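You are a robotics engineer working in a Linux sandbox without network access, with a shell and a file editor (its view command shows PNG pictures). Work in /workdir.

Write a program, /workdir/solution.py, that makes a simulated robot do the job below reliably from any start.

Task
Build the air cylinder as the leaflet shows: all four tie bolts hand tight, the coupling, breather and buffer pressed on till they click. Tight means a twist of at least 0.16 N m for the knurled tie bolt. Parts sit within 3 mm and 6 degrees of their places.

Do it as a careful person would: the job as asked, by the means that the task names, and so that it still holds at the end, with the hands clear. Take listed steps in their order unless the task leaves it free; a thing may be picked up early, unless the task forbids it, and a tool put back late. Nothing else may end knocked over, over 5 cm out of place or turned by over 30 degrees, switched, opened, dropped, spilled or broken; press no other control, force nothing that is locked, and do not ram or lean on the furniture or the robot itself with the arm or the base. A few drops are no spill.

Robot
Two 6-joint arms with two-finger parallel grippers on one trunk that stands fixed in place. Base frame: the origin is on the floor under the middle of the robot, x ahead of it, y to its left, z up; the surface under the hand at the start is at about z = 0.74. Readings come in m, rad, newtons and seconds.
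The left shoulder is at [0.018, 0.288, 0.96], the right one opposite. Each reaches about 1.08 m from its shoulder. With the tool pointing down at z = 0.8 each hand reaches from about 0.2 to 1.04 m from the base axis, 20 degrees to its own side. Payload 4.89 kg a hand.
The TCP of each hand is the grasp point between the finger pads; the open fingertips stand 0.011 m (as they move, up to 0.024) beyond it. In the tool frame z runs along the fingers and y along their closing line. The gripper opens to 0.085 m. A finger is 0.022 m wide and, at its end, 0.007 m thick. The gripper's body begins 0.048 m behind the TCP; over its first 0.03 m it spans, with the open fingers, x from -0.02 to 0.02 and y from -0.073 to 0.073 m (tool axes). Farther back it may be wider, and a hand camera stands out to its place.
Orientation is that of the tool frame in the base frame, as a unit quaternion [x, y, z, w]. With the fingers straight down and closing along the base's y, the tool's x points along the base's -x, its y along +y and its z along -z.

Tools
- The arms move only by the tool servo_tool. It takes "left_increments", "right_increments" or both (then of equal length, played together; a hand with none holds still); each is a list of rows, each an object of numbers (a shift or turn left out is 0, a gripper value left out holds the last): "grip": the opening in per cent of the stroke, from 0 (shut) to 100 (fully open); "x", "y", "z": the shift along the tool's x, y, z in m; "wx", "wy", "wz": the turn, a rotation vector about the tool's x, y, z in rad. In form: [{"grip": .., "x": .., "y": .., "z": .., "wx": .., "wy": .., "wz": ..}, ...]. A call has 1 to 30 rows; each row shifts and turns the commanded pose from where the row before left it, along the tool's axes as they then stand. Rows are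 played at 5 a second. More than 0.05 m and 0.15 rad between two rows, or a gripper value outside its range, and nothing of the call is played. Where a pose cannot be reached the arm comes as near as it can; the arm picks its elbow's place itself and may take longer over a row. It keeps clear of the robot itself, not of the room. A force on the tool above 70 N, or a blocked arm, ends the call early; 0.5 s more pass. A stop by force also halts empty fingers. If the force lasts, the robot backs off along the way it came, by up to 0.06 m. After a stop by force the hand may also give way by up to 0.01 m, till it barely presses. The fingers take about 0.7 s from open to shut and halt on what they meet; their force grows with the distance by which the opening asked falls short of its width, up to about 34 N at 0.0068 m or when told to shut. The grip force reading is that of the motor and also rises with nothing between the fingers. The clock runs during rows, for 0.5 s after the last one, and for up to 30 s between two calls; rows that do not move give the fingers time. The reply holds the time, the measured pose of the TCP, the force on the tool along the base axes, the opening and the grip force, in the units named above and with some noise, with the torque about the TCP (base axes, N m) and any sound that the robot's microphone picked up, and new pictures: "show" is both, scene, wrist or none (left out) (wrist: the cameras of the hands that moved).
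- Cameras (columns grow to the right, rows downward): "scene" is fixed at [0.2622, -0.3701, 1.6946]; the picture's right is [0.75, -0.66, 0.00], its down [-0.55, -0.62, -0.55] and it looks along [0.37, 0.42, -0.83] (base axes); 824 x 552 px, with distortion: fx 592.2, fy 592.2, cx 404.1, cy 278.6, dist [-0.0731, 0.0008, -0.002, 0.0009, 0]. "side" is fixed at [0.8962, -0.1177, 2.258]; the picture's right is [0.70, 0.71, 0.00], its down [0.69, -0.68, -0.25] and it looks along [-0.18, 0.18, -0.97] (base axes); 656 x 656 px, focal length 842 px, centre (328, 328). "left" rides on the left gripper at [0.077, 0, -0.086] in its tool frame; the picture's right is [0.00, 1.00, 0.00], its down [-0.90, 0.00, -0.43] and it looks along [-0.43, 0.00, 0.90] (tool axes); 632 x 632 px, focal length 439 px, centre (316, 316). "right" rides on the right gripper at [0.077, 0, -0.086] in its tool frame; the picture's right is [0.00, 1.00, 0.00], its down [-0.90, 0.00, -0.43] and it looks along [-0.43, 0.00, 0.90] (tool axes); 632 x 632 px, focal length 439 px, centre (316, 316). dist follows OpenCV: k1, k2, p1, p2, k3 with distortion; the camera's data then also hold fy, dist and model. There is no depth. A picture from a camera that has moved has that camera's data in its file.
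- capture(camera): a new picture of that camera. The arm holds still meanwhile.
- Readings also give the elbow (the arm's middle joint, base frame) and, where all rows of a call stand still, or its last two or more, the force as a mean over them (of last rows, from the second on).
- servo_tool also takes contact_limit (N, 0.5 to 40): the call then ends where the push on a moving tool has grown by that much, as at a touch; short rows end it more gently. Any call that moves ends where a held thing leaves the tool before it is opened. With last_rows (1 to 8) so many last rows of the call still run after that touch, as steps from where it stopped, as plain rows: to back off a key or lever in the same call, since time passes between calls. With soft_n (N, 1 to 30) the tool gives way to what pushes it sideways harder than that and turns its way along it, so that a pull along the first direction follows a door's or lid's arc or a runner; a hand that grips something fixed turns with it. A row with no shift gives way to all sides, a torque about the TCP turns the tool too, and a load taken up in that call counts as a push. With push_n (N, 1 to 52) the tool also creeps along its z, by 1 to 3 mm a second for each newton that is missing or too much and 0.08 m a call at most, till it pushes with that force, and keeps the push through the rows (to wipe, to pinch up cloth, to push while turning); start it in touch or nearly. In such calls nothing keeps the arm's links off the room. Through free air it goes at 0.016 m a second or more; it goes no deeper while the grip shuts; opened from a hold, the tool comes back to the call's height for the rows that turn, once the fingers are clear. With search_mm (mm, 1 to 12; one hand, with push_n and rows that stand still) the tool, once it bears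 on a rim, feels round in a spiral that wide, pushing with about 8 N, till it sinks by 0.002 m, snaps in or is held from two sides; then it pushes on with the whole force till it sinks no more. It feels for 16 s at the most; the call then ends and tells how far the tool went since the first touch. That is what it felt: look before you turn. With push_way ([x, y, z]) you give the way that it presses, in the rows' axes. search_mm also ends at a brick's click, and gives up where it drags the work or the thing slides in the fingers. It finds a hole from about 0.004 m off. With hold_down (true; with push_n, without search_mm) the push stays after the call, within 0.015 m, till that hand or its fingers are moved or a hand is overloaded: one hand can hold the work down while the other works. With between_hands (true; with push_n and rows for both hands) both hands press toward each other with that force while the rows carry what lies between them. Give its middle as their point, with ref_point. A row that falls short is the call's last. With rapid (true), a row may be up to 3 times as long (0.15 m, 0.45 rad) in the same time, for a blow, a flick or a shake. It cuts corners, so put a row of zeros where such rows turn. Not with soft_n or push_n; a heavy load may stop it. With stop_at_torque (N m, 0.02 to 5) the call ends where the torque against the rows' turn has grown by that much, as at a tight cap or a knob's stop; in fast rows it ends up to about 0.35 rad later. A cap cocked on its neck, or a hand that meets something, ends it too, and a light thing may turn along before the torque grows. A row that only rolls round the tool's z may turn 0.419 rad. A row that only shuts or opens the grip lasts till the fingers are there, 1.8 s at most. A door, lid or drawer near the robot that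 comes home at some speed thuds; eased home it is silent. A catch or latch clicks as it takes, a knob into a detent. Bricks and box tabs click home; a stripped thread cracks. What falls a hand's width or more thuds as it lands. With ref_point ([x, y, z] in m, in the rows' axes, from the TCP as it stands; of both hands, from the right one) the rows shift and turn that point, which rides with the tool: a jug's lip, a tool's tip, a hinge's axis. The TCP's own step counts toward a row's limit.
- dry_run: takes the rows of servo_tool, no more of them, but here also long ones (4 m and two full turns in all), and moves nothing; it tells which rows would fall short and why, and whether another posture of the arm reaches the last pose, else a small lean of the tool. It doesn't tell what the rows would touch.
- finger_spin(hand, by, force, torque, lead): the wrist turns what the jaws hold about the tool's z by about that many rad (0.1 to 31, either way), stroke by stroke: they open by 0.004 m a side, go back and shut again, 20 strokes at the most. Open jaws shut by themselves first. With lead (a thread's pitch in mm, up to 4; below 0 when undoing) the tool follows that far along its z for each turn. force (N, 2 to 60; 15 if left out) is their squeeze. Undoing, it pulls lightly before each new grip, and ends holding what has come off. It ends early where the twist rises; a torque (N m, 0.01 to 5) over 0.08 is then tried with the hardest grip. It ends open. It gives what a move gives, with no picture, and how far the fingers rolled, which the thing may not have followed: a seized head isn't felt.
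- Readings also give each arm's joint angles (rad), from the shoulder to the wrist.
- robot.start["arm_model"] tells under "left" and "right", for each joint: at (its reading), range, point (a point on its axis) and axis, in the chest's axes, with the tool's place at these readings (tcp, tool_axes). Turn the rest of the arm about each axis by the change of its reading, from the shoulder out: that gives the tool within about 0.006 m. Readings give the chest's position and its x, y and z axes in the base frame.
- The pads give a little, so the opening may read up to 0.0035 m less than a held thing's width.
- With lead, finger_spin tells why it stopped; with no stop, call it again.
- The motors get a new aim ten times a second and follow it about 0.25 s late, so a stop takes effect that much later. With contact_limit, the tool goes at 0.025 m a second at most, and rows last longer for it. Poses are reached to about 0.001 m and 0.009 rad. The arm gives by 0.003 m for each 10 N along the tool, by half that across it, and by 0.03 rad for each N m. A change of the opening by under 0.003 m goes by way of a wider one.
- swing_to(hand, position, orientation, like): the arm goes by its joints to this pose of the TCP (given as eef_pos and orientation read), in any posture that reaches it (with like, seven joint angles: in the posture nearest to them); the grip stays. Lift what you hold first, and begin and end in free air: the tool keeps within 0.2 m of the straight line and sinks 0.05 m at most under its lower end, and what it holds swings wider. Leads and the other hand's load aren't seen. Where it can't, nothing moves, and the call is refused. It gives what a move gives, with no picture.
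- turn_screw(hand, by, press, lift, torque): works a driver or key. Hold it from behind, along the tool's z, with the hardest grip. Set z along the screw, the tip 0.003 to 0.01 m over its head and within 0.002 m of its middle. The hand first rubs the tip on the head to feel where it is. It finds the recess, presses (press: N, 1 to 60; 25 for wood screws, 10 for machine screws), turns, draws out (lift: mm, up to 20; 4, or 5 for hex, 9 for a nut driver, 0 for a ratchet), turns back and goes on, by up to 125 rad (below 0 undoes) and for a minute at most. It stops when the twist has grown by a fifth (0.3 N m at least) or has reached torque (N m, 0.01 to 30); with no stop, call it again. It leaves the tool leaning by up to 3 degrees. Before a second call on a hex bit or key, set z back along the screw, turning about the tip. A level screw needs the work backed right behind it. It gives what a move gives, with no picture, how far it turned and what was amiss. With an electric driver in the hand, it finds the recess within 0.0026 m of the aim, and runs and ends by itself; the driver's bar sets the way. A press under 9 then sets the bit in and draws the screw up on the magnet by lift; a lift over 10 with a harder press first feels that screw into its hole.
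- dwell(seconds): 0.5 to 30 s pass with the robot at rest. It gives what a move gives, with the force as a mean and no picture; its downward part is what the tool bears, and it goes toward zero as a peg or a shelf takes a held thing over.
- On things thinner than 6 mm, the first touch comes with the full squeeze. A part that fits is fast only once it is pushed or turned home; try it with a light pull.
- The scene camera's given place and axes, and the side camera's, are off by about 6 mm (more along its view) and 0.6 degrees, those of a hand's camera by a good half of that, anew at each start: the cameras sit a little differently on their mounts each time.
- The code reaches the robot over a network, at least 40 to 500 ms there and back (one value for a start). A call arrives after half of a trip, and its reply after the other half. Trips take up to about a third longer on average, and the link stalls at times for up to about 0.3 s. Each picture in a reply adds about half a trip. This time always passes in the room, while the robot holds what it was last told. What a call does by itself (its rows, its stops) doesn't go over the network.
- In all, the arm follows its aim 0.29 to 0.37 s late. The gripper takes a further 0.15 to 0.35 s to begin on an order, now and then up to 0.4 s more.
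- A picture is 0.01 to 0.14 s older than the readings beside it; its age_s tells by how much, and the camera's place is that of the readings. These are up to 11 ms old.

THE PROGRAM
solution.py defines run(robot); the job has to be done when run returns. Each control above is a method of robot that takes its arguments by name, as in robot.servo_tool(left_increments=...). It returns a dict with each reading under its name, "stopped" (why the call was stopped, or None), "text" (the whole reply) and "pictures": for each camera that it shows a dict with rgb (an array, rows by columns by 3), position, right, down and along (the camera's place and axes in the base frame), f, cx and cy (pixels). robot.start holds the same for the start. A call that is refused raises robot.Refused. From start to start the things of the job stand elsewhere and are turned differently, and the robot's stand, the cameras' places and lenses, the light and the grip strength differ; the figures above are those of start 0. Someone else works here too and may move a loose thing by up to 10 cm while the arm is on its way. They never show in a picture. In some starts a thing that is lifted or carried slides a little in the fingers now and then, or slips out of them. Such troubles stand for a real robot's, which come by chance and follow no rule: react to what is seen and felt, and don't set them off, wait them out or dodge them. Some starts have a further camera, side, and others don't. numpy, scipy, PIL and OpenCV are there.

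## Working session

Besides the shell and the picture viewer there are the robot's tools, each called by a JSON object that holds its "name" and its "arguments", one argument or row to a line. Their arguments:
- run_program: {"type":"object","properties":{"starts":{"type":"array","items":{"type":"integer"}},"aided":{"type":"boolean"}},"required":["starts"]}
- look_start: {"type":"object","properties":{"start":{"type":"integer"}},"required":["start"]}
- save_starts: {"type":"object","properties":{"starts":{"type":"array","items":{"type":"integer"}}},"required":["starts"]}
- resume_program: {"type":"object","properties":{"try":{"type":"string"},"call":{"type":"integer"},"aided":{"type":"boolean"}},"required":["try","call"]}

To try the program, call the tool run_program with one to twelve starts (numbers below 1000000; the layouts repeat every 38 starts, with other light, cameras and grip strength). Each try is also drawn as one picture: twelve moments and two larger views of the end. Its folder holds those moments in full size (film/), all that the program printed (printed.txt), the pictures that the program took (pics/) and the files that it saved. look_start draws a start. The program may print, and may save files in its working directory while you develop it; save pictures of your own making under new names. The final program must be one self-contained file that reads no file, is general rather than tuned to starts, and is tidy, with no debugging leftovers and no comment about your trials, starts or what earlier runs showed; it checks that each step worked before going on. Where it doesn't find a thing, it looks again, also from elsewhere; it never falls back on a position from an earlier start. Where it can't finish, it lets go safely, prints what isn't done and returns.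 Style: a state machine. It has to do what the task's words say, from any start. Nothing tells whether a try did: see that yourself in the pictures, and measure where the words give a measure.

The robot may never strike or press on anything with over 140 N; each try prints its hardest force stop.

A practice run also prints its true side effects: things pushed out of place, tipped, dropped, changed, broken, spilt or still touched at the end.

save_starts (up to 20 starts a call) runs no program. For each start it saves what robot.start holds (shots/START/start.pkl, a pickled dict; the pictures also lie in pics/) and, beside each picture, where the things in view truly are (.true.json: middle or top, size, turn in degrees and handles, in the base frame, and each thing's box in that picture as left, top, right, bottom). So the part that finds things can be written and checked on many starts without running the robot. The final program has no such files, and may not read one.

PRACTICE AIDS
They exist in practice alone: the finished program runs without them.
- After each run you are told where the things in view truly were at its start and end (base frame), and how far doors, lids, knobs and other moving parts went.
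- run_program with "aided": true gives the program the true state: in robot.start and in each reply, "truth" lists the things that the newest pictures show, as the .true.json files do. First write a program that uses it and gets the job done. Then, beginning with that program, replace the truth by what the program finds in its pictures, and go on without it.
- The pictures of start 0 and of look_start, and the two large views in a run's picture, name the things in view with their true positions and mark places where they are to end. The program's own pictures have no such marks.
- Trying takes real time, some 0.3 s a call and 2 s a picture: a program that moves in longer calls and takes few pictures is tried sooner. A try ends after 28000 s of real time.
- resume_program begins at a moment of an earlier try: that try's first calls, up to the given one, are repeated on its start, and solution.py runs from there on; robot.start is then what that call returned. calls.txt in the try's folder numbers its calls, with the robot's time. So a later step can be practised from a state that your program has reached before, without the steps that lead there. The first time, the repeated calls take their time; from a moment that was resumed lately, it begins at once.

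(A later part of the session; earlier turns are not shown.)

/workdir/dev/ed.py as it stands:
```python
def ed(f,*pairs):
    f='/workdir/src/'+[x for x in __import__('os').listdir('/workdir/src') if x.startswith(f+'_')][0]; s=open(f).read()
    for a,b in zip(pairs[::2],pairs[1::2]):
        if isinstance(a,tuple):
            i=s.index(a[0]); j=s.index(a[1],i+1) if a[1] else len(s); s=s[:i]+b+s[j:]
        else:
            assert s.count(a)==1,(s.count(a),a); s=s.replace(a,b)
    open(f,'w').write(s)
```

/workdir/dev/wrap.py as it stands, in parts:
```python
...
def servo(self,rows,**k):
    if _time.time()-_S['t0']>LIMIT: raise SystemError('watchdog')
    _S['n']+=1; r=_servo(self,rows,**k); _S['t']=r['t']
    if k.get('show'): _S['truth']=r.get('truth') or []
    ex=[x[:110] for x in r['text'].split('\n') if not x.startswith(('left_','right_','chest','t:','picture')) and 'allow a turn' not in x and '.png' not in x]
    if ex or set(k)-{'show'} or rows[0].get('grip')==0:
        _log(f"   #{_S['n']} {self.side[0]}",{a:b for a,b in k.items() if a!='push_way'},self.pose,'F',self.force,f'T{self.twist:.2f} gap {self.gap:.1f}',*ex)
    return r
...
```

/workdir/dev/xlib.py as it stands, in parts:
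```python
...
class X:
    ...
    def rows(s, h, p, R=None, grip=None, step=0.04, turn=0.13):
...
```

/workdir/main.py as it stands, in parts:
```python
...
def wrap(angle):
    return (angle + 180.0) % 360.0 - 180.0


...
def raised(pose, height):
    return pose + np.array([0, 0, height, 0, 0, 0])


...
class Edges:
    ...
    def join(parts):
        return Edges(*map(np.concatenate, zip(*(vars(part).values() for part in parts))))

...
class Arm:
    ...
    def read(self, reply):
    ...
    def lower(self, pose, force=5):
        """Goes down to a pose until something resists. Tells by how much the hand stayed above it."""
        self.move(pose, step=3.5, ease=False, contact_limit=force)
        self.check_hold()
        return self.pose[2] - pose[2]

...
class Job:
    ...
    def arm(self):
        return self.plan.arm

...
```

```bash
cd /workdir; W=150 ./lg 032_start39
```

```text
VERIFY spring #224 t=0
 fit1 spring 0.37 at [854.7 0.3 789.5] d [-0.3 0.2 -1.5] lean 0.1 ERR [1.7 -2.6 -2.2] tilt 0
CENTRE spring #227 t=563
 fit2 spring 0.47 at [853.2 2.8 791 ] d [-1.9 2.6 0 ] lean 0.0 ERR [0.2 -0.2 -0.7] tilt 0
 #237 l cl2 [852.8 1.1 873.5 25.1 18.1 0.1] F [0.1 0.8 0 ] T0.01 gap 16.2
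 #238 l {'contact_limit': 1.5} [852.6 1.2 870.7 25.1 18.1 0.2] F [-0.4 0.1 0.7] T0.00 gap 16.5 r8 CONTACT
 #239 l cl7 [853.3 -0.7 870.8 25.1 18.1 0.2] F [-0.4 0.7 2.5] T0.00 gap 16.5
 fit3 spring 0.45 at [853.7 -0.1 791 ] d [-1.3 -0.3 0 ] lean 0.0 ERR [-0.3 -0.1 -0.7] tilt 0
WITHDRAW spring #244 t=600
REPORT spring #245 t=605
```

```bash
cd /workdir; for s in 11 14 15 22 23 25 26 39 41 48 57; do echo -n "$s: "; python - <<E
import re
L=open('runs/027_start$s/log.txt').read()
t=[(m[0],int(m[1])) for m in re.findall(r'^([A-Z_]+) .*t=(\d+)',L,re.M)]
i=[k for k,x in enumerate(t) if x[0]=='RUN_DOWN'][0]; print([ (a[0],b[1]-a[1]) for a,b in zip(t[i:i+2],t[i+1:i+3])], end=' ')
seg=L[L.index('TIGHTEN'):]; seg=seg[:seg.index('INSPECT')]; print(seg.count('fit'))
E
done; W=150 ./lg 027_start22 | awk '/^INSPECT breather/{p=1} /^INSPECT buffer/{p=0} p' | grep -v ' fit.*\(base\|stand\|board\|leaflet\|buffer\)' | head -40; W=150 ./lg 027_start23 | awk '/^INSERT breather/{p=1} /^INSPECT buffer/{p=0} p' | grep -v ' fit.*\(head\|stand\|board\|leaflet\|buffer\)'| head -40
```

```text
11: [('RUN_DOWN', 353), ('TIGHTEN', 329)] 8
14: [('RUN_DOWN', 307), ('TIGHTEN', 438)] 8
15: [('RUN_DOWN', 351), ('TIGHTEN', 289)] 8
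22: [('RUN_DOWN', 334), ('TIGHTEN', 283)] 8
23: [('RUN_DOWN', 368), ('TIGHTEN', 332)] 8
25: [('RUN_DOWN', 368), ('TIGHTEN', 517)] 8
26: [('RUN_DOWN', 326), ('TIGHTEN', 330)] 8
39: [('RUN_DOWN', 539), ('TIGHTEN', 375)] 10
41: [('RUN_DOWN', 437), ('TIGHTEN', 394)] 9
48: [('RUN_DOWN', 414), ('TIGHTEN', 332)] 9
57: [('RUN_DOWN', 396), ('TIGHTEN', 279)] 9
INSPECT breather #731 t=1535
APPROACH breather #735 t=1548
 plan right 5 20 80 
GRASP breather #737 t=1556
 fit171 breather 0.40 at [925.6 -170.7 740 ] d [-0.1 0 0 ] lean 0.0 
 #740 r cl5 [925.4 -170.8 781.5 20 5.1 0.3] F [-0.3 -1.4 -0.2] T0.00 gap 31.0
 fit172 breather 0.00 at [925.5 -170.5 740 ] d [-0.1 0.3 0 ] lean 0.0 
!! TROUBLE Trouble('the breather is not under the hand')
RECOVER breather #741 t=1563
SURVEY breather #745 t=1574
TAKE_STOCK breather #774 t=1644
 cand breather 0.56 [904 -101 749.] L93 ; 0.14 [908 -125 740.] L0 ;
INSPECT breather #774 t=1644
 cand breather 0.52 [904 -101 749.] L92 ; 0.11 [911 -124 740.] L0 ;
 untangle 0.52>0.52 [904 -101 749.] L92 
APPROACH breather #780 t=1673
 plan right -15 134 -110 RELAY [807.8 162.2 749.2] 92
GRASP breather #782 t=1694
 fit180 breather 0.54 at [903.7 -101.9 749.2] d [0.1 -0.6 0.2] lean 92.8 
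 #785 r cl5 [907.9 -118.6 766.4 134 -14.9 -0.1] F [0.4 0.4 -0.5] T-0.05 gap 32.8
 fit181 breather 0.45 at [903.5 -102 749.5] d [-0.2 -0.1 0.3] lean 93.7 
 #792 r {} [907 -118.4 767.7 134.1 -15 0 ] F [-0.2 -0 0.1] T-0.01 gap 18.9
!! TROUBLE Trouble('the breather is not between the fingers')
RECOVER breather #792 t=1709
SURVEY breather #796 t=1719
TAKE_STOCK breather #824 t=1789
 cand breather 0.58 [899 -105 749.] L92 ; 0.16 [905 -124 740.] L0 ;
INSPECT breather #824 t=1789
 cand breather 0.54 [899 -105 749.] L93 ; 0.11 [910 -127 740.] L0 ;
 untangle 0.54>0.54 [899 -105 749.] L93 
APPROACH breather #830 t=1817
 plan right -15 121 -110 RELAY [807.8 162.2 749.2] 92
GRASP breather #832 t=1834
 fit189 breather 0.51 at [898.7 -106 749.3] d [-0.3 -0.7 0.1] lean 93.0 
 #835 r cl5 [908 -120.8 767.5 122.3 -15 0.3] F [-0.6 -0.3 0.1] T-0.01 gap 22.5
 fit190 breather 0.45 at [899.1 -105.9 749.6] d [0.4 0.1 0.3] lean 93.7 
 #839 r {} [909 -120 767.3 122.3 -15 0.3] F [0.1 0.1 0.2] T0.02 gap 17.8
SET_DOWN breather #840 t=1847
 fit191 breather 0.32 at [808.2 159.3 797.8] d [-0.5 -2.1 -2 ] lean 101.7 
 fit192 breather 0.27 at [808.7 161.1 800.4] d [0.1 -0.2 0.6] lean 94.8 
INSERT breather #839 t=2057
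 fit200 breather 0.37 at [773.8 51.4 881.4] d [-0.1 3.2 0.7] lean 9.2 
 fit201 breather 0.32 at [774 48.3 881.1] d [0.1 0.1 0.4] lean 1.2 
 #844 r cl5 [775.2 50.3 903 90 4.5 0 ] F [-0.7 0.2 -0.9] T0.00 gap 15.1 r2 CONTACT
 fit204 breather 0.31 at [774.3 50 868.2] d [0.1 0.4 0.3] lean 1.9 
 fit205 breather 0.31 at [774.4 49.8 868 ] d [0.1 0.2 0.1] lean 0.9 
 #851 r cl5 [774.2 50.5 903 90.5 3.5 -0.1] F [-0.3 1.2 4 ] T-0.01 gap 15.1
 fit208 breather 0.33 at [774.2 49.7 868 ] d [0.1 0.2 0.2] lean 0.6 
 fit209 breather 0.33 at [774.3 49.6 867.9] d [0.2 0.1 0.1] lean 0.3 
 #858 r cl5 [774.1 50.8 903.3 90 3.2 0.2] F [1.4 0.9 0 ] T0.01 gap 15.1 r2 CONTACT
 fit212 breather 0.31 at [773.3 49 867.8] d [0 -0.1 0.1] lean 0.2 
 fit213 breather 0.30 at [773.3 49.1 867.7] d [0 -0 0.1] lean 0.2 
 #865 r cl5 [774.4 50.8 902.9 90 2.8 0.2] F [1.4 1.5 3.2] T0.00 gap 15.1
!! TROUBLE Trouble('the breather does not go in')
RECOVER breather #866 t=2109
CARRY breather #870 t=2119
INSERT breather #871 t=2122
 fit216 breather 0.38 at [773.2 52.2 880.7] d [-0.4 2.8 0 ] lean 6.3 
 fit217 breather 0.32 at [773.5 49.2 880.7] d [-0 -0.2 0 ] lean 0.4 
 #879 r cl5 [774.5 50.8 901.1 90 3.4 0.5] F [2.3 2.6 0.3] T0.01 gap 15.1
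RELEASE breather #879 t=2138
PRESS breather #881 t=2142
 #882 r {} [773.4 51.5 927.1 90 3.4 0.5] F [0.1 -0.1 -0.1] T-0.01 gap 0.1
 #883 r cl3 [773.2 52.3 907.4 90 3.3 0.6] F [-0.2 -0.5 1.5] T-0.02 gap 0.1 heard: snap r6 CONTACT
VERIFY breather #884 t=2149
 fit219 breather 0.31 at [774.6 50.2 852.1] d [-0 0.1 0.1] lean 0.0 
```

```bash
cd /workdir; python - <<'E'
import re,glob
for f in sorted(glob.glob('runs/02[347]_*/log.txt')):
    L=open(f).read()
    for m in re.finditer(r'^INSERT (\w+) #(\d+).*\n((?:[ !].*\n)*)',L,re.M):
        n=len(re.findall(r"contact_limit",m[3])); g=2 if m[1] in('bolt','head') else 1
        if n>g: print(f[5:-8],m[1],m[2],n, 'TROUBLE' in m[3], re.findall(r'lean (\d+\.\d)',' '.join(x for x in m[3].split('\n') if ' '+m[1] in x))[:2])
E
for s in 11 14 15 22 25 26 39 41 48 57; do W=110 ./lg 027_start$s | awk '/^INSERT breather/{p=1} /^RELEASE/{p=0} p' | grep -v 'INSERT\|base\|head' | sed 's/^ fit[0-9]* breather//; s/at \[[^]]*\]//; s/T.*//' | tr '\n' ' '; echo; done
```

```text
023_start1 piston 208 2 False ['0.3', '0.3']
023_start13 bolt 385 3 False ['0.2', '0.2']
023_start13 bolt 602 3 False ['0.3', '0.3']
023_start19 spring 201 2 False ['0.6', '0.9']
023_start19 bolt 521 3 False ['0.6', '0.6']
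023_start2 tube 178 2 False ['2.4', '1.9']
023_start27 bolt 844 3 False ['0.2', '0.2']
023_start3 tube 181 3 False ['2.3', '1.9']
023_start3 head 259 3 False ['0.1', '0.1']
023_start3 bolt 416 3 False ['0.5', '0.5']
023_start7 head 241 3 False ['0.5', '0.5']
023_start7 bolt 606 3 False ['0.5', '0.5']
023_start9 ring 151 2 False ['1.2', '1.0']
023_start9 bolt 676 3 False ['0.3', '0.3']
023_start9 breather 852 2 False ['2.9', '1.6']
024_start11 bush 322 4 True ['0.4', '0.5']
024_start11 bush 354 4 True ['7.8', '0.8']
024_start18 piston 148 2 False ['0.4', '0.3']
024_start18 bush 282 2 False ['0.4', '0.4']
024_start18 bolt 316 3 False ['1.7', '1.7']
024_start20 breather 768 3 False ['0.9', '0.8']
024_start21 breather 840 2 False ['4.4', '1.4']
027_start23 spring 211 3 False ['0.7', '0.5']
027_start23 bolt 433 3 False ['1.1', '1.2']
027_start23 breather 839 4 True ['9.2', '1.2']
027_start26 breather 818 2 False ['3.0', '1.2']
027_start39 breather 877 3 False ['2.8', '0.3']
027_start48 breather 961 3 False ['1.8', '0.5']
027_start57 breather 783 3 False ['4.1', '1.5']
 0.32  d [-0 -0.2 0.9] lean 1.2   0.31  d [-0.1 -0.1 0.7] lean 0.7   #845 l cl5 [773.4 49.1 899.2 -79.7 -0.5 0.3] F [-2.1 1.5 -0.8]  
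 0.44  d [-0.3 0.8 -0.1] lean 3.6   0.41  d [0 0.1 -0.1] lean 1.2   #908 r cl5 [773.8 -99.5 900.7 80.3 4.3 -0 ] F [-0.8 1.4 -0.6]  
 0.37  d [0.3 1.6 0.9] lean 5.9   0.35  d [-0.2 -0.2 0.5] lean 1.1   #774 r cl5 [773.4 -49.1 901 89.8 -0.6 -0.2] F [-2.1 1 1.1]  
 0.32  d [0 0.2 1.1] lean 2.3   0.31  d [0.2 0.4 0.7] lean 0.9   #911 l cl5 [774.1 -1.1 900.5 -79.8 4 -0.2] F [0.4 -0.7 0.3]  
 0.36  d [-0.2 0.8 1.4] lean 0.5   0.37  d [0.2 0.7 0.6] lean 0.5   #922 r cl5 [774.3 48.5 901.2 -80.2 4.7 0.5] F [2.3 -0.7 0.9]  
 0.33  d [0.1 -0.8 0.6] lean 3.0   0.32  d [0.1 -0.3 0.2] lean 1.2   #823 l cl5 [774.4 -0.6 902.2 -79.7 4.1 -0.3] F [-0.6 -0.6 -0.4]   0.26  d [0.1 -0.9 1.1] lean 4.4   0.25  d [-0 0.3 0.3] lean 0.2   #831 l cl5 [774.3 -0.9 899.7 -79.8 4.2 -0.2] F [-0.5 -0.2 -0.8]  
 0.33  d [-0.3 -0.6 1.5] lean 2.8   0.32  d [-0.4 -0.6 0.4] lean 0.3   #885 r cl5 [824.3 1.4 902.4 90.1 5.1 -0.2] F [-0.7 -0.9 1.9]   0.32  d [-0.1 0.4 0.9] lean 2.8   0.31  d [0 0 0.5] lean 1.0   #893 r cl5 [824.6 0.8 902.5 90.3 4.4 -0.5] F [-1.3 0.5 2.4]   0.31  d [0 0.6 0.5] lean 2.6   0.31  d [0.1 0.2 0.2] lean 1.0   #899 r cl5 [824 1.5 900.7 90.1 3.4 -0.2] F [0.2 0.3 0.3]  
 0.35  d [0.1 0 0.9] lean 1.1   0.34  d [0.1 0.1 0.6] lean 0.5   #856 l cl5 [825.8 100.7 900.6 -80.3 -0.7 -0 ] F [2.3 -1.6 0.2]  
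 0.46  d [-0.6 -1.1 1.1] lean 1.8   0.44  d [-0.5 -1.6 0.9] lean 0.5   #969 r cl5 [820.6 91.8 903.9 70 35.6 0.3] F [-0.9 0.8 3.2]   0.41  d [0 0.5 0 ] lean 1.3   0.41  d [0 0.4 -0 ] lean 0.7   #977 r cl5 [820.7 92.1 904.3 69.8 34.6 0.9] F [0.8 1.2 1 ]   0.40  d [-0.1 -0.2 0.2] lean 0.5   0.41  d [-0.1 -0.3 0.2] lean 0.3   #985 r cl5 [821 92.1 900.7 69.6 35.1 1 ] F [-1.9 0.2 0.1]  
 0.40  d [0.2 1 0.8] lean 4.1   0.38  d [0.2 0.4 0.3] lean 1.5   #789 r cl5 [825.5 -99.5 903 80 3.7 0.2] F [0.1 0.3 0.6]   0.40  d [0.3 1.8 1 ] lean 4.8   0.36  d [0.3 0.7 0.2] lean 1.0   #797 r cl5 [825.4 -99.1 902.6 80.1 2.5 0.7] F [0.1 1.9 4.2]   0.35  d [0.1 1.3 0.4] lean 3.3   0.34  d [-0.1 -0.5 0.3] lean 0.4   #802 r cl5 [825.4 -99 900 80.1 2.6 0.4] F [0.4 0.2 -0.8]  
```

```bash
cd /workdir; python - <<'E'
import re,glob
for f in sorted(glob.glob('runs/02[47]_*/log.txt')):
    L=open(f).read(); out=[]
    for m in re.finditer(r'^([A-Z_]+) (\w+) #(\d+).*\n((?:[ !].*\n)*)',L,re.M):
        for h in re.findall(r"(\{[^}]*\}).*heard: (\w+)",m[4]): out.append(f"{m[1][:5].lower()}/{m[2][:4]}:{h[1]}"+re.sub(r'\D','',h[0]))
    print(f[5:-8],*out)
E
cd dev; cat > e_tmp.py <<'E'
from ed import ed
ed('f',"short = arm.lower(raised(over, -stroke))","short = arm.lower(raised(over, -stroke), 5 + 1.5 * attempt)")
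E
python e_tmp.py; cd ..; python - <<'E'
s=open('dev/wrap.py').read()
s=s.replace("    if k.get('show'): _S['truth']","    if _S['state']=='tighten' and self.gap<24 and 'wz' in rows[0]: print(f'{self.twist:.2f}'.replace('0.',''),end=' ',file=_LOG)\n    if k.get('show'): _S['truth']")
open('dev/wrap.py','w').write(s)
E
./mk
```

```text
024_start11 push_/coup:snap13
024_start12 push_/coup:snap13 carry/brea:thud press/brea:snap3 push_/buff:snap8
024_start14 push_/coup:snap13
024_start15 push_/coup:snap13 press/brea:snap3 carry/buff:thud
024_start17 push_/coup:snap13 press/brea:snap3 inser/buff:snap5
024_start18 push_/coup:snap13 press/brea:snap3 push_/buff:snap8
024_start20 push_/coup:snap13 press/brea:snap8 inser/buff:snap5
024_start21 push_/coup:snap13 press/brea:snap8 push_/buff:snap8
024_start4 push_/coup:snap13 press/brea:snap8 inser/buff:snap5
024_start5 push_/coup:snap13 press/brea:snap8 push_/buff:snap8
024_start6 push_/coup:snap13 press/brea:snap3 inser/buff:snap5
024_start8 push_/coup:snap13 carry/spri:thud press/brea:snap8 inser/buff:snap5
027_start11 push_/coup:snap13 press/brea:snap8 inser/buff:snap5
027_start14 push_/coup:snap13 press/brea:snap8 push_/buff:snap8
027_start15 push_/coup:snap13 press/brea:snap3 push_/buff:snap8
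027_start22 push_/coup:snap13 press/brea:snap3 push_/buff:snap8
027_start23 push_/coup:snap13 press/brea:snap3 push_/buff:snap8
027_start25 push_/coup:snap13 press/brea:snap3 push_/buff:snap8
027_start26 push_/coup:snap13 press/brea:snap3 push_/buff:snap8
027_start39 push_/coup:snap13 press/brea:snap3 push_/buff:snap13
027_start41 push_/coup:snap13 press/brea:snap8 inser/buff:snap5
027_start47 push_/coup:snap13
027_start48 push_/coup:snap13 press/brea:snap3 push_/buff:snap8
027_start57 push_/coup:snap13 press/brea:snap8 push_/buff:snap8
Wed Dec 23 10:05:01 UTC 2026
```

{"name": "run_program", "arguments": {
  "starts": [85,40,45,51,54,62,65,58,46,38,56,59],
  "aided": false
}}

```text
start 85: the program ran to its end; ended at 2371 s after 1066 calls; force stops 0; side effects: none; picture: runs/033_start85/film.png
truly, at the start (base frame, m): cushion ring middle [0.822, -0.407, 0.766], turned -94.0 degrees; cylinder barrel middle [0.913, 0.18, 0.782], turned -20.0 degrees; piston middle [0.821, 0.122, 0.798], turned 31.0 degrees; stop tube middle [0.741, 0.326, 0.751], turned -91.0 degrees; return spring middle [0.764, 0.28, 0.767], turned -139.0 degrees; cylinder head middle [1.1, 0.273, 0.755], turned 89.0 degrees; rod bush middle [0.785, -0.147, 0.748], turned 122.0 degrees; knurled tie bolt middle [0.925, -0.304, 0.81], turned -93.0 degrees; knurled tie bolt middle [0.924, -0.354, 0.81], turned -93.0 degrees; knurled tie bolt middle [0.921, -0.406, 0.81], turned -93.0 degrees; knurled tie bolt middle [0.919, -0.454, 0.81], turned -93.0 degrees; inlet coupling middle [0.731, 0.003, 0.758], turned 68.0 degrees; breather middle [0.736, -0.139, 0.755], turned -146.0 degrees; rod buffer middle [0.961, -0.22, 0.748], turned 99.0 degrees; fittings board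 middle [0.823, -0.382, 0.754], turned -94.0 degrees; bolt stand middle [0.922, -0.38, 0.765], turned -93.0 degrees
truly, at the end (base frame, m): cushion ring middle [0.905, -0.051, 0.774], turned -75.0 degrees; cylinder barrel middle [0.905, -0.052, 0.808], turned -21.0 degrees; piston middle [0.906, -0.052, 0.835], turned 9.0 degrees; stop tube middle [0.906, -0.052, 0.802], turned -73.0 degrees; return spring middle [0.905, -0.052, 0.818], turned -158.0 degrees; cylinder head middle [0.905, -0.052, 0.86], turned -92.0 degrees; rod bush middle [0.905, -0.052, 0.871], turned 120.0 degrees; knurled tie bolt middle [0.936, -0.023, 0.825], turned -163.0 degrees; knurled tie bolt middle [0.874, -0.08, 0.825], turned -165.0 degrees; knurled tie bolt middle [0.934, -0.083, 0.825], turned 177.0 degrees; knurled tie bolt middle [0.877, -0.021, 0.825], turned -96.0 degrees; inlet coupling middle [0.851, -0.05, 0.773], turned 56.0 degrees; breather middle [0.874, -0.051, 0.868], turned -79.0 degrees; rod buffer middle [0.906, -0.052, 0.892], turned 79.0 degrees
The air cylinder is built.

start 40: the program ran to its end; ended at 1864 s after 843 calls; force stops 0; side effects: none; picture: runs/033_start40/film.png
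truly, at the start (base frame, m): cushion ring middle [0.774, -0.442, 0.766], turned -95.0 degrees; cylinder barrel middle [0.715, 0.041, 0.782], turned -111.0 degrees; piston middle [0.726, 0.176, 0.798], turned -11.0 degrees; stop tube middle [0.896, 0.014, 0.751], turned -159.0 degrees; return spring middle [0.805, 0.244, 0.767], turned 158.0 degrees; cylinder head middle [1.025, 0.115, 0.755], turned -93.0 degrees; rod bush middle [0.673, -0.31, 0.748], turned -145.0 degrees; knurled tie bolt middle [0.949, -0.329, 0.81], turned -106.0 degrees; knurled tie bolt middle [0.937, -0.378, 0.81], turned -106.0 degrees; knurled tie bolt middle [0.923, -0.429, 0.81], turned -106.0 degrees; knurled tie bolt middle [0.91, -0.474, 0.81], turned -106.0 degrees; inlet coupling middle [0.956, -0.205, 0.758], turned 158.0 degrees; breather middle [0.863, -0.574, 0.755], turned -85.0 degrees; rod buffer middle [0.82, 0.019, 0.748], turned 92.0 degrees; fittings board middle [0.776, -0.418, 0.754], turned -95.0 degrees; cylinder base middle [0.85, -0.1, 0.758], turned -90.0 degrees
truly, at the end (base frame, m): cushion ring middle [0.855, -0.101, 0.774], turned -74.0 degrees; cylinder barrel middle [0.855, -0.1, 0.808], turned -131.0 degrees; piston middle [0.855, -0.1, 0.835], turned -32.0 degrees; stop tube middle [0.855, -0.1, 0.802], turned -177.0 degrees; return spring middle [0.855, -0.101, 0.818], turned 143.0 degrees; cylinder head middle [0.855, -0.1, 0.86], turned -90.0 degrees; rod bush middle [0.855, -0.1, 0.871], turned -133.0 degrees; knurled tie bolt middle [0.885, -0.07, 0.825], turned -162.0 degrees; knurled tie bolt middle [0.825, -0.13, 0.825], turned -139.0 degrees; knurled tie bolt middle [0.885, -0.13, 0.825], turned 170.0 degrees; knurled tie bolt middle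 [0.825, -0.07, 0.825], turned -155.0 degrees; inlet coupling middle [0.801, -0.1, 0.773], turned 167.0 degrees; breather middle [0.824, -0.1, 0.868], turned 10.0 degrees; rod buffer middle [0.855, -0.1, 0.892], turned 112.0 degrees
The air cylinder is built.

start 45: the program ran to its end; ended at 1880 s after 860 calls; force stops 0; side effects: none; picture: runs/033_start45/film.png
truly, at the start (base frame, m): cushion ring middle [0.716, -0.356, 0.766], turned -93.0 degrees; cylinder barrel middle [0.95, -0.015, 0.782], turned 14.0 degrees; piston middle [0.634, 0.2, 0.798], turned 150.0 degrees; stop tube middle [0.791, 0.161, 0.751], turned 70.0 degrees; return spring middle [0.785, 0.235, 0.767], turned 94.0 degrees; cylinder head middle [0.77, 0.388, 0.755], turned 22.0 degrees; rod bush middle [0.611, -0.052, 0.748], turned 54.0 degrees; knurled tie bolt middle [0.81, -0.213, 0.81], turned -92.0 degrees; knurled tie bolt middle [0.809, -0.263, 0.81], turned -92.0 degrees; knurled tie bolt middle [0.807, -0.315, 0.81], turned -92.0 degrees; knurled tie bolt middle [0.805, -0.363, 0.81], turned -92.0 degrees; inlet coupling middle [0.692, -0.173, 0.758], turned -84.0 degrees; breather middle [0.97, -0.376, 0.755], turned -112.0 degrees; rod buffer middle [0.958, -0.272, 0.748], turned 74.0 degrees; fittings board middle [0.717, -0.331, 0.754], turned -93.0 degrees; cylinder base middle [0.8, 0.0, 0.758], turned -90.0 degrees
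truly, at the end (base frame, m): cushion ring middle [0.809, -0.001, 0.774], turned -86.0 degrees; cylinder barrel middle [0.809, 0.0, 0.808], turned 10.0 degrees; piston middle [0.809, 0.0, 0.835], turned 146.0 degrees; stop tube middle [0.809, 0.0, 0.802], turned 45.0 degrees; return spring middle [0.809, 0.0, 0.818], turned 83.0 degrees; cylinder head middle [0.809, 0.0, 0.86], turned -94.0 degrees; rod bush middle [0.809, 0.0, 0.871], turned 41.0 degrees; knurled tie bolt middle [0.841, 0.027, 0.825], turned 179.0 degrees; knurled tie bolt middle [0.777, -0.029, 0.825], turned -131.0 degrees; knurled tie bolt middle [0.837, -0.033, 0.825], turned 160.0 degrees; knurled tie bolt middle [0.781, 0.031, 0.825], turned -142.0 degrees; inlet coupling middle [0.755, 0.003, 0.773], turned -89.0 degrees; breather middle [0.778, 0.002, 0.868], turned -36.0 degrees; rod buffer middle [0.809, 0.0, 0.892], turned 85.0 degrees
The air cylinder is built.

start 51: the program ran to its end; ended at 2017 s after 921 calls; force stops 0; side effects: none; picture: runs/033_start51/film.png
truly, at the start (base frame, m): cushion ring middle [0.693, -0.122, 0.766], turned -89.0 degrees; cylinder barrel middle [0.625, 0.377, 0.782], turned 21.0 degrees; piston middle [0.87, 0.383, 0.798], turned -60.0 degrees; stop tube middle [0.652, 0.19, 0.751], turned 65.0 degrees; return spring middle [0.715, 0.504, 0.767], turned -54.0 degrees; cylinder head middle [0.953, 0.493, 0.755], turned -42.0 degrees; rod bush middle [0.825, -0.219, 0.748], turned 177.0 degrees; knurled tie bolt middle [0.826, -0.002, 0.81], turned -92.0 degrees; knurled tie bolt middle [0.826, -0.052, 0.81], turned -92.0 degrees; knurled tie bolt middle [0.823, -0.104, 0.81], turned -92.0 degrees; knurled tie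 bolt middle [0.822, -0.152, 0.81], turned -92.0 degrees; inlet coupling middle [0.913, 0.174, 0.758], turned -5.0 degrees; breather middle [0.912, 0.031, 0.755], turned 39.0 degrees; rod buffer middle [0.654, 0.265, 0.748], turned 39.0 degrees; cylinder base middle [0.8, 0.2, 0.758], turned -90.0 degrees; fittings board middle [0.693, -0.097, 0.754], turned -89.0 degrees
truly, at the end (base frame, m): cushion ring middle [0.806, 0.201, 0.774], turned -67.0 degrees; cylinder barrel middle [0.806, 0.201, 0.808], turned 3.0 degrees; piston middle [0.806, 0.201, 0.835], turned -78.0 degrees; stop tube middle [0.806, 0.202, 0.802], turned 45.0 degrees; return spring middle [0.807, 0.202, 0.818], turned -86.0 degrees; cylinder head middle [0.806, 0.201, 0.86], turned -89.0 degrees; rod bush middle [0.806, 0.201, 0.871], turned 124.0 degrees; knurled tie bolt middle [0.836, 0.231, 0.825], turned -70.0 degrees; knurled tie bolt middle [0.777, 0.17, 0.825], turned -42.0 degrees; knurled tie bolt middle [0.837, 0.171, 0.825], turned -82.0 degrees; knurled tie bolt middle [0.776, 0.23, 0.825], turned -111.0 degrees; inlet coupling middle [0.752, 0.2, 0.773], turned -7.0 degrees; breather middle [0.775, 0.201, 0.868], turned -44.0 degrees; rod buffer middle [0.806, 0.201, 0.892], turned 29.0 degrees
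Setback: the tube slipped out of the fingers
The air cylinder is built.

start 54: the program ran to its end; ended at 1890 s after 869 calls; force stops 0; side effects: none; picture: runs/033_start54/film.png
truly, at the start (base frame, m): cushion ring middle [0.666, -0.272, 0.766], turned -86.0 degrees; cylinder barrel middle [0.691, 0.239, 0.782], turned 137.0 degrees; piston middle [0.826, 0.391, 0.798], turned -134.0 degrees; stop tube middle [0.754, 0.209, 0.751], turned -4.0 degrees; return spring middle [0.627, 0.485, 0.767], turned 143.0 degrees; cylinder head middle [0.664, 0.053, 0.755], turned -26.0 degrees; rod bush middle [0.907, -0.348, 0.748], turned -97.0 degrees; knurled tie bolt middle [0.822, -0.15, 0.81], turned -95.0 degrees; knurled tie bolt middle [0.82, -0.2, 0.81], turned -95.0 degrees; knurled tie bolt middle [0.815, -0.252, 0.81], turned -95.0 degrees; knurled tie bolt middle [0.812, -0.299, 0.81], turned -95.0 degrees; inlet coupling middle [0.952, -0.239, 0.758], turned 92.0 degrees; breather middle [0.689, -0.034, 0.755], turned 19.0 degrees; rod buffer middle [0.786, -0.362, 0.748], turned 98.0 degrees; fittings board middle [0.664, -0.247, 0.754], turned -86.0 degrees; cylinder base middle [0.8, 0.05, 0.758], turned -90.0 degrees
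truly, at the end (base frame, m): cushion ring middle [0.805, 0.051, 0.774], turned -77.0 degrees; cylinder barrel middle [0.805, 0.051, 0.808], turned 137.0 degrees; piston middle [0.806, 0.051, 0.835], turned -155.0 degrees; stop tube middle [0.806, 0.051, 0.802], turned 11.0 degrees; return spring middle [0.805, 0.05, 0.818], turned 116.0 degrees; cylinder head middle [0.805, 0.051, 0.86], turned -91.0 degrees; rod bush middle [0.806, 0.051, 0.871], turned -79.0 degrees; knurled tie bolt middle [0.836, 0.08, 0.825], turned 177.0 degrees; knurled tie bolt middle [0.775, 0.021, 0.825], turned -129.0 degrees; knurled tie bolt middle [0.835, 0.02, 0.825], turned 173.0 degrees; knurled tie bolt middle [0.776, 0.081, 0.825], turned -151.0 degrees; inlet coupling middle [0.751, 0.051, 0.773], turned 100.0 degrees; breather middle [0.774, 0.051, 0.868], turned 71.0 degrees; rod buffer middle [0.806, 0.051, 0.892], turned 38.0 degrees; fittings board middle [0.664, -0.247, 0.754], turned -86.0 degrees
Setback: the head is not under the hand
The air cylinder is built.

start 62: the program ran to its end; ended at 1984 s after 907 calls; force stops 0; side effects: none; picture: runs/033_start62/film.png
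truly, at the start (base frame, m): cushion ring middle [0.739, -0.052, 0.766], turned -103.0 degrees; cylinder barrel middle [0.795, 0.505, 0.782], turned -166.0 degrees; piston middle [0.698, 0.446, 0.798], turned 178.0 degrees; stop tube middle [0.947, 0.214, 0.751], turned -66.0 degrees; return spring middle [0.833, 0.361, 0.767], turned 89.0 degrees; cylinder head middle [0.658, 0.327, 0.755], turned 179.0 degrees; rod bush middle [0.809, -0.223, 0.748], turned -177.0 degrees; knurled tie bolt middle [0.864, 0.013, 0.81], turned -93.0 degrees; knurled tie bolt middle [0.863, -0.037, 0.81], turned -93.0 degrees; knurled tie bolt middle [0.86, -0.089, 0.81], turned -93.0 degrees; knurled tie bolt middle [0.857, -0.136, 0.81], turned -93.0 degrees; inlet coupling middle [0.844, 0.083, 0.758], turned 11.0 degrees; breather middle [0.851, -0.216, 0.755], turned 130.0 degrees; rod buffer middle [0.661, 0.13, 0.748], turned 170.0 degrees; cylinder base middle [0.8, 0.2, 0.758], turned -90.0 degrees
truly, at the end (base frame, m): cushion ring middle [0.805, 0.2, 0.774], turned -93.0 degrees; cylinder barrel middle [0.805, 0.2, 0.808], turned 165.0 degrees; stop tube middle [0.805, 0.201, 0.802], turned -46.0 degrees; return spring middle [0.804, 0.201, 0.818], turned 68.0 degrees; cylinder head middle [0.805, 0.2, 0.86], turned -90.0 degrees; rod bush middle [0.805, 0.2, 0.871], turned -169.0 degrees; knurled tie bolt middle [0.835, 0.23, 0.825], turned -74.0 degrees; knurled tie bolt middle [0.775, 0.17, 0.825], turned -29.0 degrees; knurled tie bolt middle [0.835, 0.17, 0.825], turned -85.0 degrees; knurled tie bolt middle [0.775, 0.23, 0.825], turned -110.0 degrees; inlet coupling middle [0.751, 0.2, 0.773], turned 11.0 degrees; breather middle [0.774, 0.2, 0.868],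 turned -155.0 degrees; rod buffer middle [0.805, 0.201, 0.892], turned 180.0 degrees
Setback: the breather does not go in
Setback: the breather does not go in
The air cylinder is built.

start 65: the program ran to its end; ended at 2098 s after 990 calls; force stops 0; side effects: none; picture: runs/033_start65/film.png
truly, at the start (base frame, m): cushion ring middle [0.765, -0.255, 0.766], turned -90.0 degrees; cylinder barrel middle [0.712, 0.452, 0.782], turned -75.0 degrees; piston middle [0.918, 0.2, 0.798], turned 82.0 degrees; stop tube middle [0.783, 0.21, 0.751], turned 172.0 degrees; return spring middle [0.702, 0.221, 0.767], turned -141.0 degrees; cylinder head middle [0.879, 0.361, 0.755], turned 105.0 degrees; rod bush middle [0.672, 0.0, 0.748], turned -148.0 degrees; knurled tie bolt middle [0.862, -0.122, 0.81], turned -85.0 degrees; knurled tie bolt middle [0.868, -0.172, 0.81], turned -85.0 degrees; knurled tie bolt middle [0.872, -0.224, 0.81], turned -85.0 degrees; knurled tie bolt middle [0.877, -0.271, 0.81], turned -85.0 degrees; inlet coupling middle [0.961, 0.073, 0.758], turned -73.0 degrees; breather middle [0.726, -0.04, 0.755], turned -121.0 degrees; rod buffer middle [0.697, -0.32, 0.748], turned 76.0 degrees; cylinder base middle [0.85, 0.05, 0.758], turned -90.0 degrees; fittings board middle [0.765, -0.23, 0.754], turned -90.0 degrees
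truly, at the end (base frame, m): cushion ring middle [0.854, 0.049, 0.774], turned -81.0 degrees; cylinder barrel middle [0.855, 0.05, 0.808], turned -96.0 degrees; piston middle [0.855, 0.05, 0.835], turned 71.0 degrees; stop tube middle [0.855, 0.05, 0.802], turned 172.0 degrees; return spring middle [0.854, 0.051, 0.818], turned -141.0 degrees; cylinder head middle [0.854, 0.05, 0.86], turned -90.0 degrees; rod bush middle [0.854, 0.05, 0.871], turned -109.0 degrees; knurled tie bolt middle [0.885, 0.079, 0.825], turned -73.0 degrees; knurled tie bolt middle [0.825, 0.02, 0.825], turned -122.0 degrees; knurled tie bolt middle [0.885, 0.019, 0.825], turned -138.0 degrees; knurled tie bolt middle [0.825, 0.08, 0.825], turned -99.0 degrees; inlet coupling middle [0.801, 0.05, 0.773], turned -74.0 degrees; breather middle [0.823, 0.05, 0.868], turned -92.0 degrees; rod buffer middle [0.855, 0.05, 0.892], turned 86.0 degrees
Setback: the breather is not under the hand
The air cylinder is built.

start 58: the program ran to its end; ended at 2145 s after 992 calls; force stops 0; side effects: none; picture: runs/033_start58/film.png
truly, at the start (base frame, m): cushion ring middle [0.737, -0.414, 0.766], turned -99.0 degrees; cylinder barrel middle [0.66, 0.175, 0.782], turned 20.0 degrees; piston middle [0.737, 0.322, 0.798], turned 66.0 degrees; stop tube middle [0.922, -0.013, 0.751], turned -168.0 degrees; return spring middle [0.631, 0.036, 0.767], turned 179.0 degrees; cylinder head middle [0.875, 0.303, 0.755], turned -45.0 degrees; rod bush middle [0.666, -0.344, 0.748], turned 109.0 degrees; knurled tie bolt middle [0.898, -0.304, 0.81], turned -66.0 degrees; knurled tie bolt middle [0.92, -0.349, 0.81], turned -66.0 degrees; knurled tie bolt middle [0.941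, -0.397, 0.81], turned -66.0 degrees; knurled tie bolt middle [0.96, -0.44, 0.81], turned -66.0 degrees; inlet coupling middle [0.645, -0.459, 0.758], turned 157.0 degrees; breather middle [0.684, -0.167, 0.755], turned 121.0 degrees; rod buffer middle [0.637, -0.384, 0.748], turned -67.0 degrees; fittings board middle [0.741, -0.39, 0.754], turned -99.0 degrees; cylinder base middle [0.8, -0.1, 0.758], turned -90.0 degrees
truly, at the end (base frame, m): cushion ring middle [0.805, -0.1, 0.774], turned -79.0 degrees; cylinder barrel middle [0.805, -0.1, 0.808], turned 0.0 degrees; piston middle [0.806, -0.1, 0.835], turned 58.0 degrees; stop tube middle [0.806, -0.1, 0.802], turned -180.0 degrees; return spring middle [0.805, -0.1, 0.818], turned 154.0 degrees; cylinder head middle [0.805, -0.099, 0.86], turned -90.0 degrees; rod bush middle [0.805, -0.1, 0.871], turned 10.0 degrees; knurled tie bolt middle [0.836, -0.07, 0.825], turned -79.0 degrees; knurled tie bolt middle [0.776, -0.13, 0.825], turned -46.0 degrees; knurled tie bolt middle [0.836, -0.13, 0.825], turned -88.0 degrees; knurled tie bolt middle [0.776, -0.07, 0.825], turned -106.0 degrees; inlet coupling middle [0.752, -0.099, 0.774], turned 177.0 degrees; breather middle [0.774, -0.099, 0.868], turned 179.0 degrees; rod buffer middle [0.806, -0.1, 0.892], turned -47.0 degrees
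Setback: the tube is not under the hand
The air cylinder is built.

start 46: the program ran to its end; ended at 1767 s after 803 calls; force stops 0; side effects: none; picture: runs/033_start46/film.png
truly, at the start (base frame, m): cushion ring middle [0.682, -0.267, 0.766], turned -89.0 degrees; cylinder barrel middle [0.936, 0.052, 0.782], turned 46.0 degrees; piston middle [0.855, 0.242, 0.798], turned -17.0 degrees; stop tube middle [0.705, 0.143, 0.751], turned -178.0 degrees; return spring middle [0.653, 0.283, 0.767], turned 86.0 degrees; cylinder head middle [0.949, 0.318, 0.755], turned 16.0 degrees; rod bush middle [0.767, -0.465, 0.748], turned -46.0 degrees; knurled tie bolt middle [0.915, -0.158, 0.81], turned -127.0 degrees; knurled tie bolt middle [0.886, -0.199, 0.81], turned -127.0 degrees; knurled tie bolt middle [0.854, -0.241, 0.81], turned -127.0 degrees; knurled tie bolt middle [0.826, -0.279, 0.81], turned -127.0 degrees; inlet coupling middle [0.602, -0.034, 0.758], turned -66.0 degrees; breather middle [0.611, 0.049, 0.755], turned -119.0 degrees; rod buffer middle [0.617, -0.295, 0.748], turned 111.0 degrees; fittings board middle [0.681, -0.242, 0.754], turned -89.0 degrees; cylinder base middle [0.8, 0.0, 0.758], turned -90.0 degrees
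truly, at the end (base frame, m): cushion ring middle [0.806, -0.001, 0.774], turned -81.0 degrees; cylinder barrel middle [0.806, -0.001, 0.808], turned 46.0 degrees; piston middle [0.805, -0.002, 0.835], turned -28.0 degrees; stop tube middle [0.805, -0.002, 0.802], turned 158.0 degrees; return spring middle [0.806, -0.002, 0.818], turned 78.0 degrees; cylinder head middle [0.806, -0.001, 0.86], turned -90.0 degrees; rod bush middle [0.805, -0.001, 0.871], turned -24.0 degrees; knurled tie bolt middle [0.836, 0.029, 0.825], turned -178.0 degrees; knurled tie bolt middle [0.775, -0.031, 0.825], turned -135.0 degrees; knurled tie bolt middle [0.835, -0.031, 0.825], turned 162.0 degrees; knurled tie bolt middle [0.776, 0.029, 0.825], turned 171.0 degrees; inlet coupling middle [0.752, -0.001, 0.773], turned -89.0 degrees; breather middle [0.775, -0.001, 0.868], turned -178.0 degrees; rod buffer middle [0.805, -0.002, 0.892], turned 121.0 degrees; fittings board middle [0.681, -0.241, 0.754], turned -89.0 degrees
The air cylinder is built.

start 38: the program ran to its end; ended at 2071 s after 880 calls; force stops 0; side effects: none; picture: runs/033_start38/film.png
truly, at the start (base frame, m): cushion ring middle [0.692, -0.249, 0.766], turned -84.0 degrees; cylinder barrel middle [0.652, 0.037, 0.782], turned -165.0 degrees; piston middle [0.641, 0.288, 0.798], turned -4.0 degrees; stop tube middle [0.671, 0.462, 0.751], turned 80.0 degrees; return spring middle [0.675, 0.383, 0.767], turned 155.0 degrees; cylinder head middle [0.817, 0.457, 0.755], turned -24.0 degrees; rod bush middle [0.894, -0.043, 0.748], turned 3.0 degrees; knurled tie bolt middle [0.816, -0.161, 0.81], turned -96.0 degrees; knurled tie bolt middle [0.813, -0.211, 0.81], turned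 -96.0 degrees; knurled tie bolt middle [0.807, -0.263, 0.81], turned -96.0 degrees; knurled tie bolt middle [0.802, -0.311, 0.81], turned -96.0 degrees; inlet coupling middle [0.671, -0.051, 0.758], turned 125.0 degrees; breather middle [0.65, -0.378, 0.755], turned 5.0 degrees; rod buffer middle [0.766, -0.088, 0.748], turned -147.0 degrees; fittings board middle [0.689, -0.224, 0.754], turned -84.0 degrees; bolt stand middle [0.809, -0.237, 0.765], turned -96.0 degrees
truly, at the end (base frame, m): cushion ring middle [0.804, 0.05, 0.774], turned -84.0 degrees; cylinder barrel middle [0.804, 0.05, 0.808], turned -154.0 degrees; piston middle [0.804, 0.05, 0.835], turned -14.0 degrees; stop tube middle [0.805, 0.05, 0.802], turned 67.0 degrees; return spring middle [0.804, 0.05, 0.818], turned 140.0 degrees; cylinder head middle [0.804, 0.05, 0.86], turned -90.0 degrees; rod bush middle [0.805, 0.05, 0.871], turned 20.0 degrees; knurled tie bolt middle [0.834, 0.08, 0.825], turned -173.0 degrees; knurled tie bolt middle [0.774, 0.02, 0.825], turned -142.0 degrees; knurled tie bolt middle [0.834, 0.02, 0.825], turned 172.0 degrees; knurled tie bolt middle [0.774, 0.08, 0.825], turned -153.0 degrees; inlet coupling middle [0.75, 0.05, 0.773], turned 145.0 degrees; breather middle [0.773, 0.05, 0.868], turned -168.0 degrees; rod buffer middle [0.804, 0.05, 0.892], turned 153.0 degrees
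Setback: the breather is not under the hand
The air cylinder is built.

start 56: the program ran to its end; ended at 2340 s after 1051 calls; force stops 0; side effects: none; picture: runs/033_start56/film.png
truly, at the start (base frame, m): cushion ring middle [0.689, -0.179, 0.766], turned -90.0 degrees; cylinder barrel middle [0.663, 0.424, 0.782], turned -9.0 degrees; piston middle [0.929, 0.137, 0.798], turned 37.0 degrees; stop tube middle [0.644, 0.281, 0.751], turned -118.0 degrees; return spring middle [0.77, 0.526, 0.767], turned -20.0 degrees; cylinder head middle [0.78, 0.313, 0.755], turned -96.0 degrees; rod bush middle [0.901, -0.226, 0.748], turned 83.0 degrees; knurled tie bolt middle [0.833, -0.083, 0.81], turned -100.0 degrees; knurled tie bolt middle [0.825, -0.133, 0.81], turned -100.0 degrees; knurled tie bolt middle [0.816, -0.185, 0.81], turned -100.0 degrees; knurled tie bolt middle [0.808, -0.231, 0.81], turned -100.0 degrees; inlet coupling middle [0.664, -0.304, 0.758], turned 8.0 degrees; breather middle [0.688, 0.221, 0.755], turned -131.0 degrees; rod buffer middle [0.678, 0.009, 0.748], turned -43.0 degrees; fittings board middle [0.689, -0.154, 0.754], turned -90.0 degrees; cylinder base middle [0.8, 0.1, 0.758], turned -90.0 degrees
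truly, at the end (base frame, m): cushion ring middle [0.805, 0.099, 0.775], turned -90.0 degrees; cylinder barrel middle [0.805, 0.1, 0.808], turned -42.0 degrees; piston middle [0.805, 0.1, 0.835], turned 37.0 degrees; stop tube middle [0.805, 0.101, 0.802], turned -152.0 degrees; return spring middle [0.805, 0.101, 0.818], turned -50.0 degrees; cylinder head middle [0.805, 0.1, 0.86], turned -89.0 degrees; rod bush middle [0.805, 0.1, 0.871], turned 92.0 degrees; knurled tie bolt middle [0.835, 0.13, 0.825], turned -74.0 degrees; knurled tie bolt middle [0.775, 0.07, 0.825], turned -122.0 degrees; knurled tie bolt middle [0.835, 0.07, 0.825], turned -165.0 degrees; knurled tie bolt middle [0.775, 0.13, 0.825], turned -107.0 degrees; inlet coupling middle [0.751, 0.099, 0.773], turned 18.0 degrees; breather middle [0.774, 0.099, 0.868], turned 152.0 degrees; rod buffer middle [0.805, 0.1, 0.892], turned -3.0 degrees
Setback: the barrel is not under the hand
Setback: the bush slipped out of the fingers
Setback: the bush is blocked
Setback: the bolt slipped out of the fingers
The air cylinder is built.

start 59: the program ran to its end; ended at 1997 s after 913 calls; force stops 0; side effects: none; picture: runs/033_start59/film.png
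truly, at the start (base frame, m): cushion ring middle [0.703, -0.345, 0.766], turned -81.0 degrees; cylinder barrel middle [0.934, 0.1, 0.782], turned -60.0 degrees; piston middle [0.709, -0.035, 0.798], turned 2.0 degrees; stop tube middle [0.672, 0.045, 0.751], turned 70.0 degrees; return spring middle [0.691, 0.1, 0.767], turned 44.0 degrees; cylinder head middle [0.821, 0.233, 0.755], turned 93.0 degrees; rod bush middle [0.892, -0.498, 0.748], turned 137.0 degrees; knurled tie bolt middle [0.94, -0.282, 0.81], turned -118.0 degrees; knurled tie bolt middle [0.918, -0.327, 0.81], turned -118.0 degrees; knurled tie bolt middle [0.894, -0.373, 0.81], turned -118.0 degrees; knurled tie bolt middle [0.872, -0.416, 0.81], turned -118.0 degrees; inlet coupling middle [0.826, -0.17, 0.758], turned -49.0 degrees; breather middle [0.725, -0.091, 0.755], turned -153.0 degrees; rod buffer middle [0.715, 0.035, 0.748], turned -117.0 degrees; fittings board middle [0.699, -0.32, 0.754], turned -81.0 degrees
truly, at the end (base frame, m): cushion ring middle [0.856, -0.05, 0.774], turned -72.0 degrees; cylinder barrel middle [0.855, -0.05, 0.808], turned -62.0 degrees; piston middle [0.855, -0.05, 0.835], turned -10.0 degrees; stop tube middle [0.855, -0.05, 0.802], turned 48.0 degrees; return spring middle [0.856, -0.05, 0.818], turned 25.0 degrees; cylinder head middle [0.855, -0.05, 0.86], turned -90.0 degrees; rod bush middle [0.855, -0.05, 0.871], turned -158.0 degrees; knurled tie bolt middle [0.885, -0.02, 0.825], turned -147.0 degrees; knurled tie bolt middle [0.825, -0.08, 0.825], turned -150.0 degrees; knurled tie bolt middle [0.885, -0.08, 0.825], turned 171.0 degrees; knurled tie bolt middle [0.825, -0.02, 0.825], turned -162.0 degrees; inlet coupling middle [0.801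, -0.05, 0.773], turned -50.0 degrees; breather middle [0.824, -0.05, 0.868], turned -107.0 degrees; rod buffer middle [0.855, -0.05, 0.892], turned -127.0 degrees; fittings board middle [0.699, -0.32, 0.754], turned -81.0 degrees
Setback: the bush does not go in
The air cylinder is built.
```

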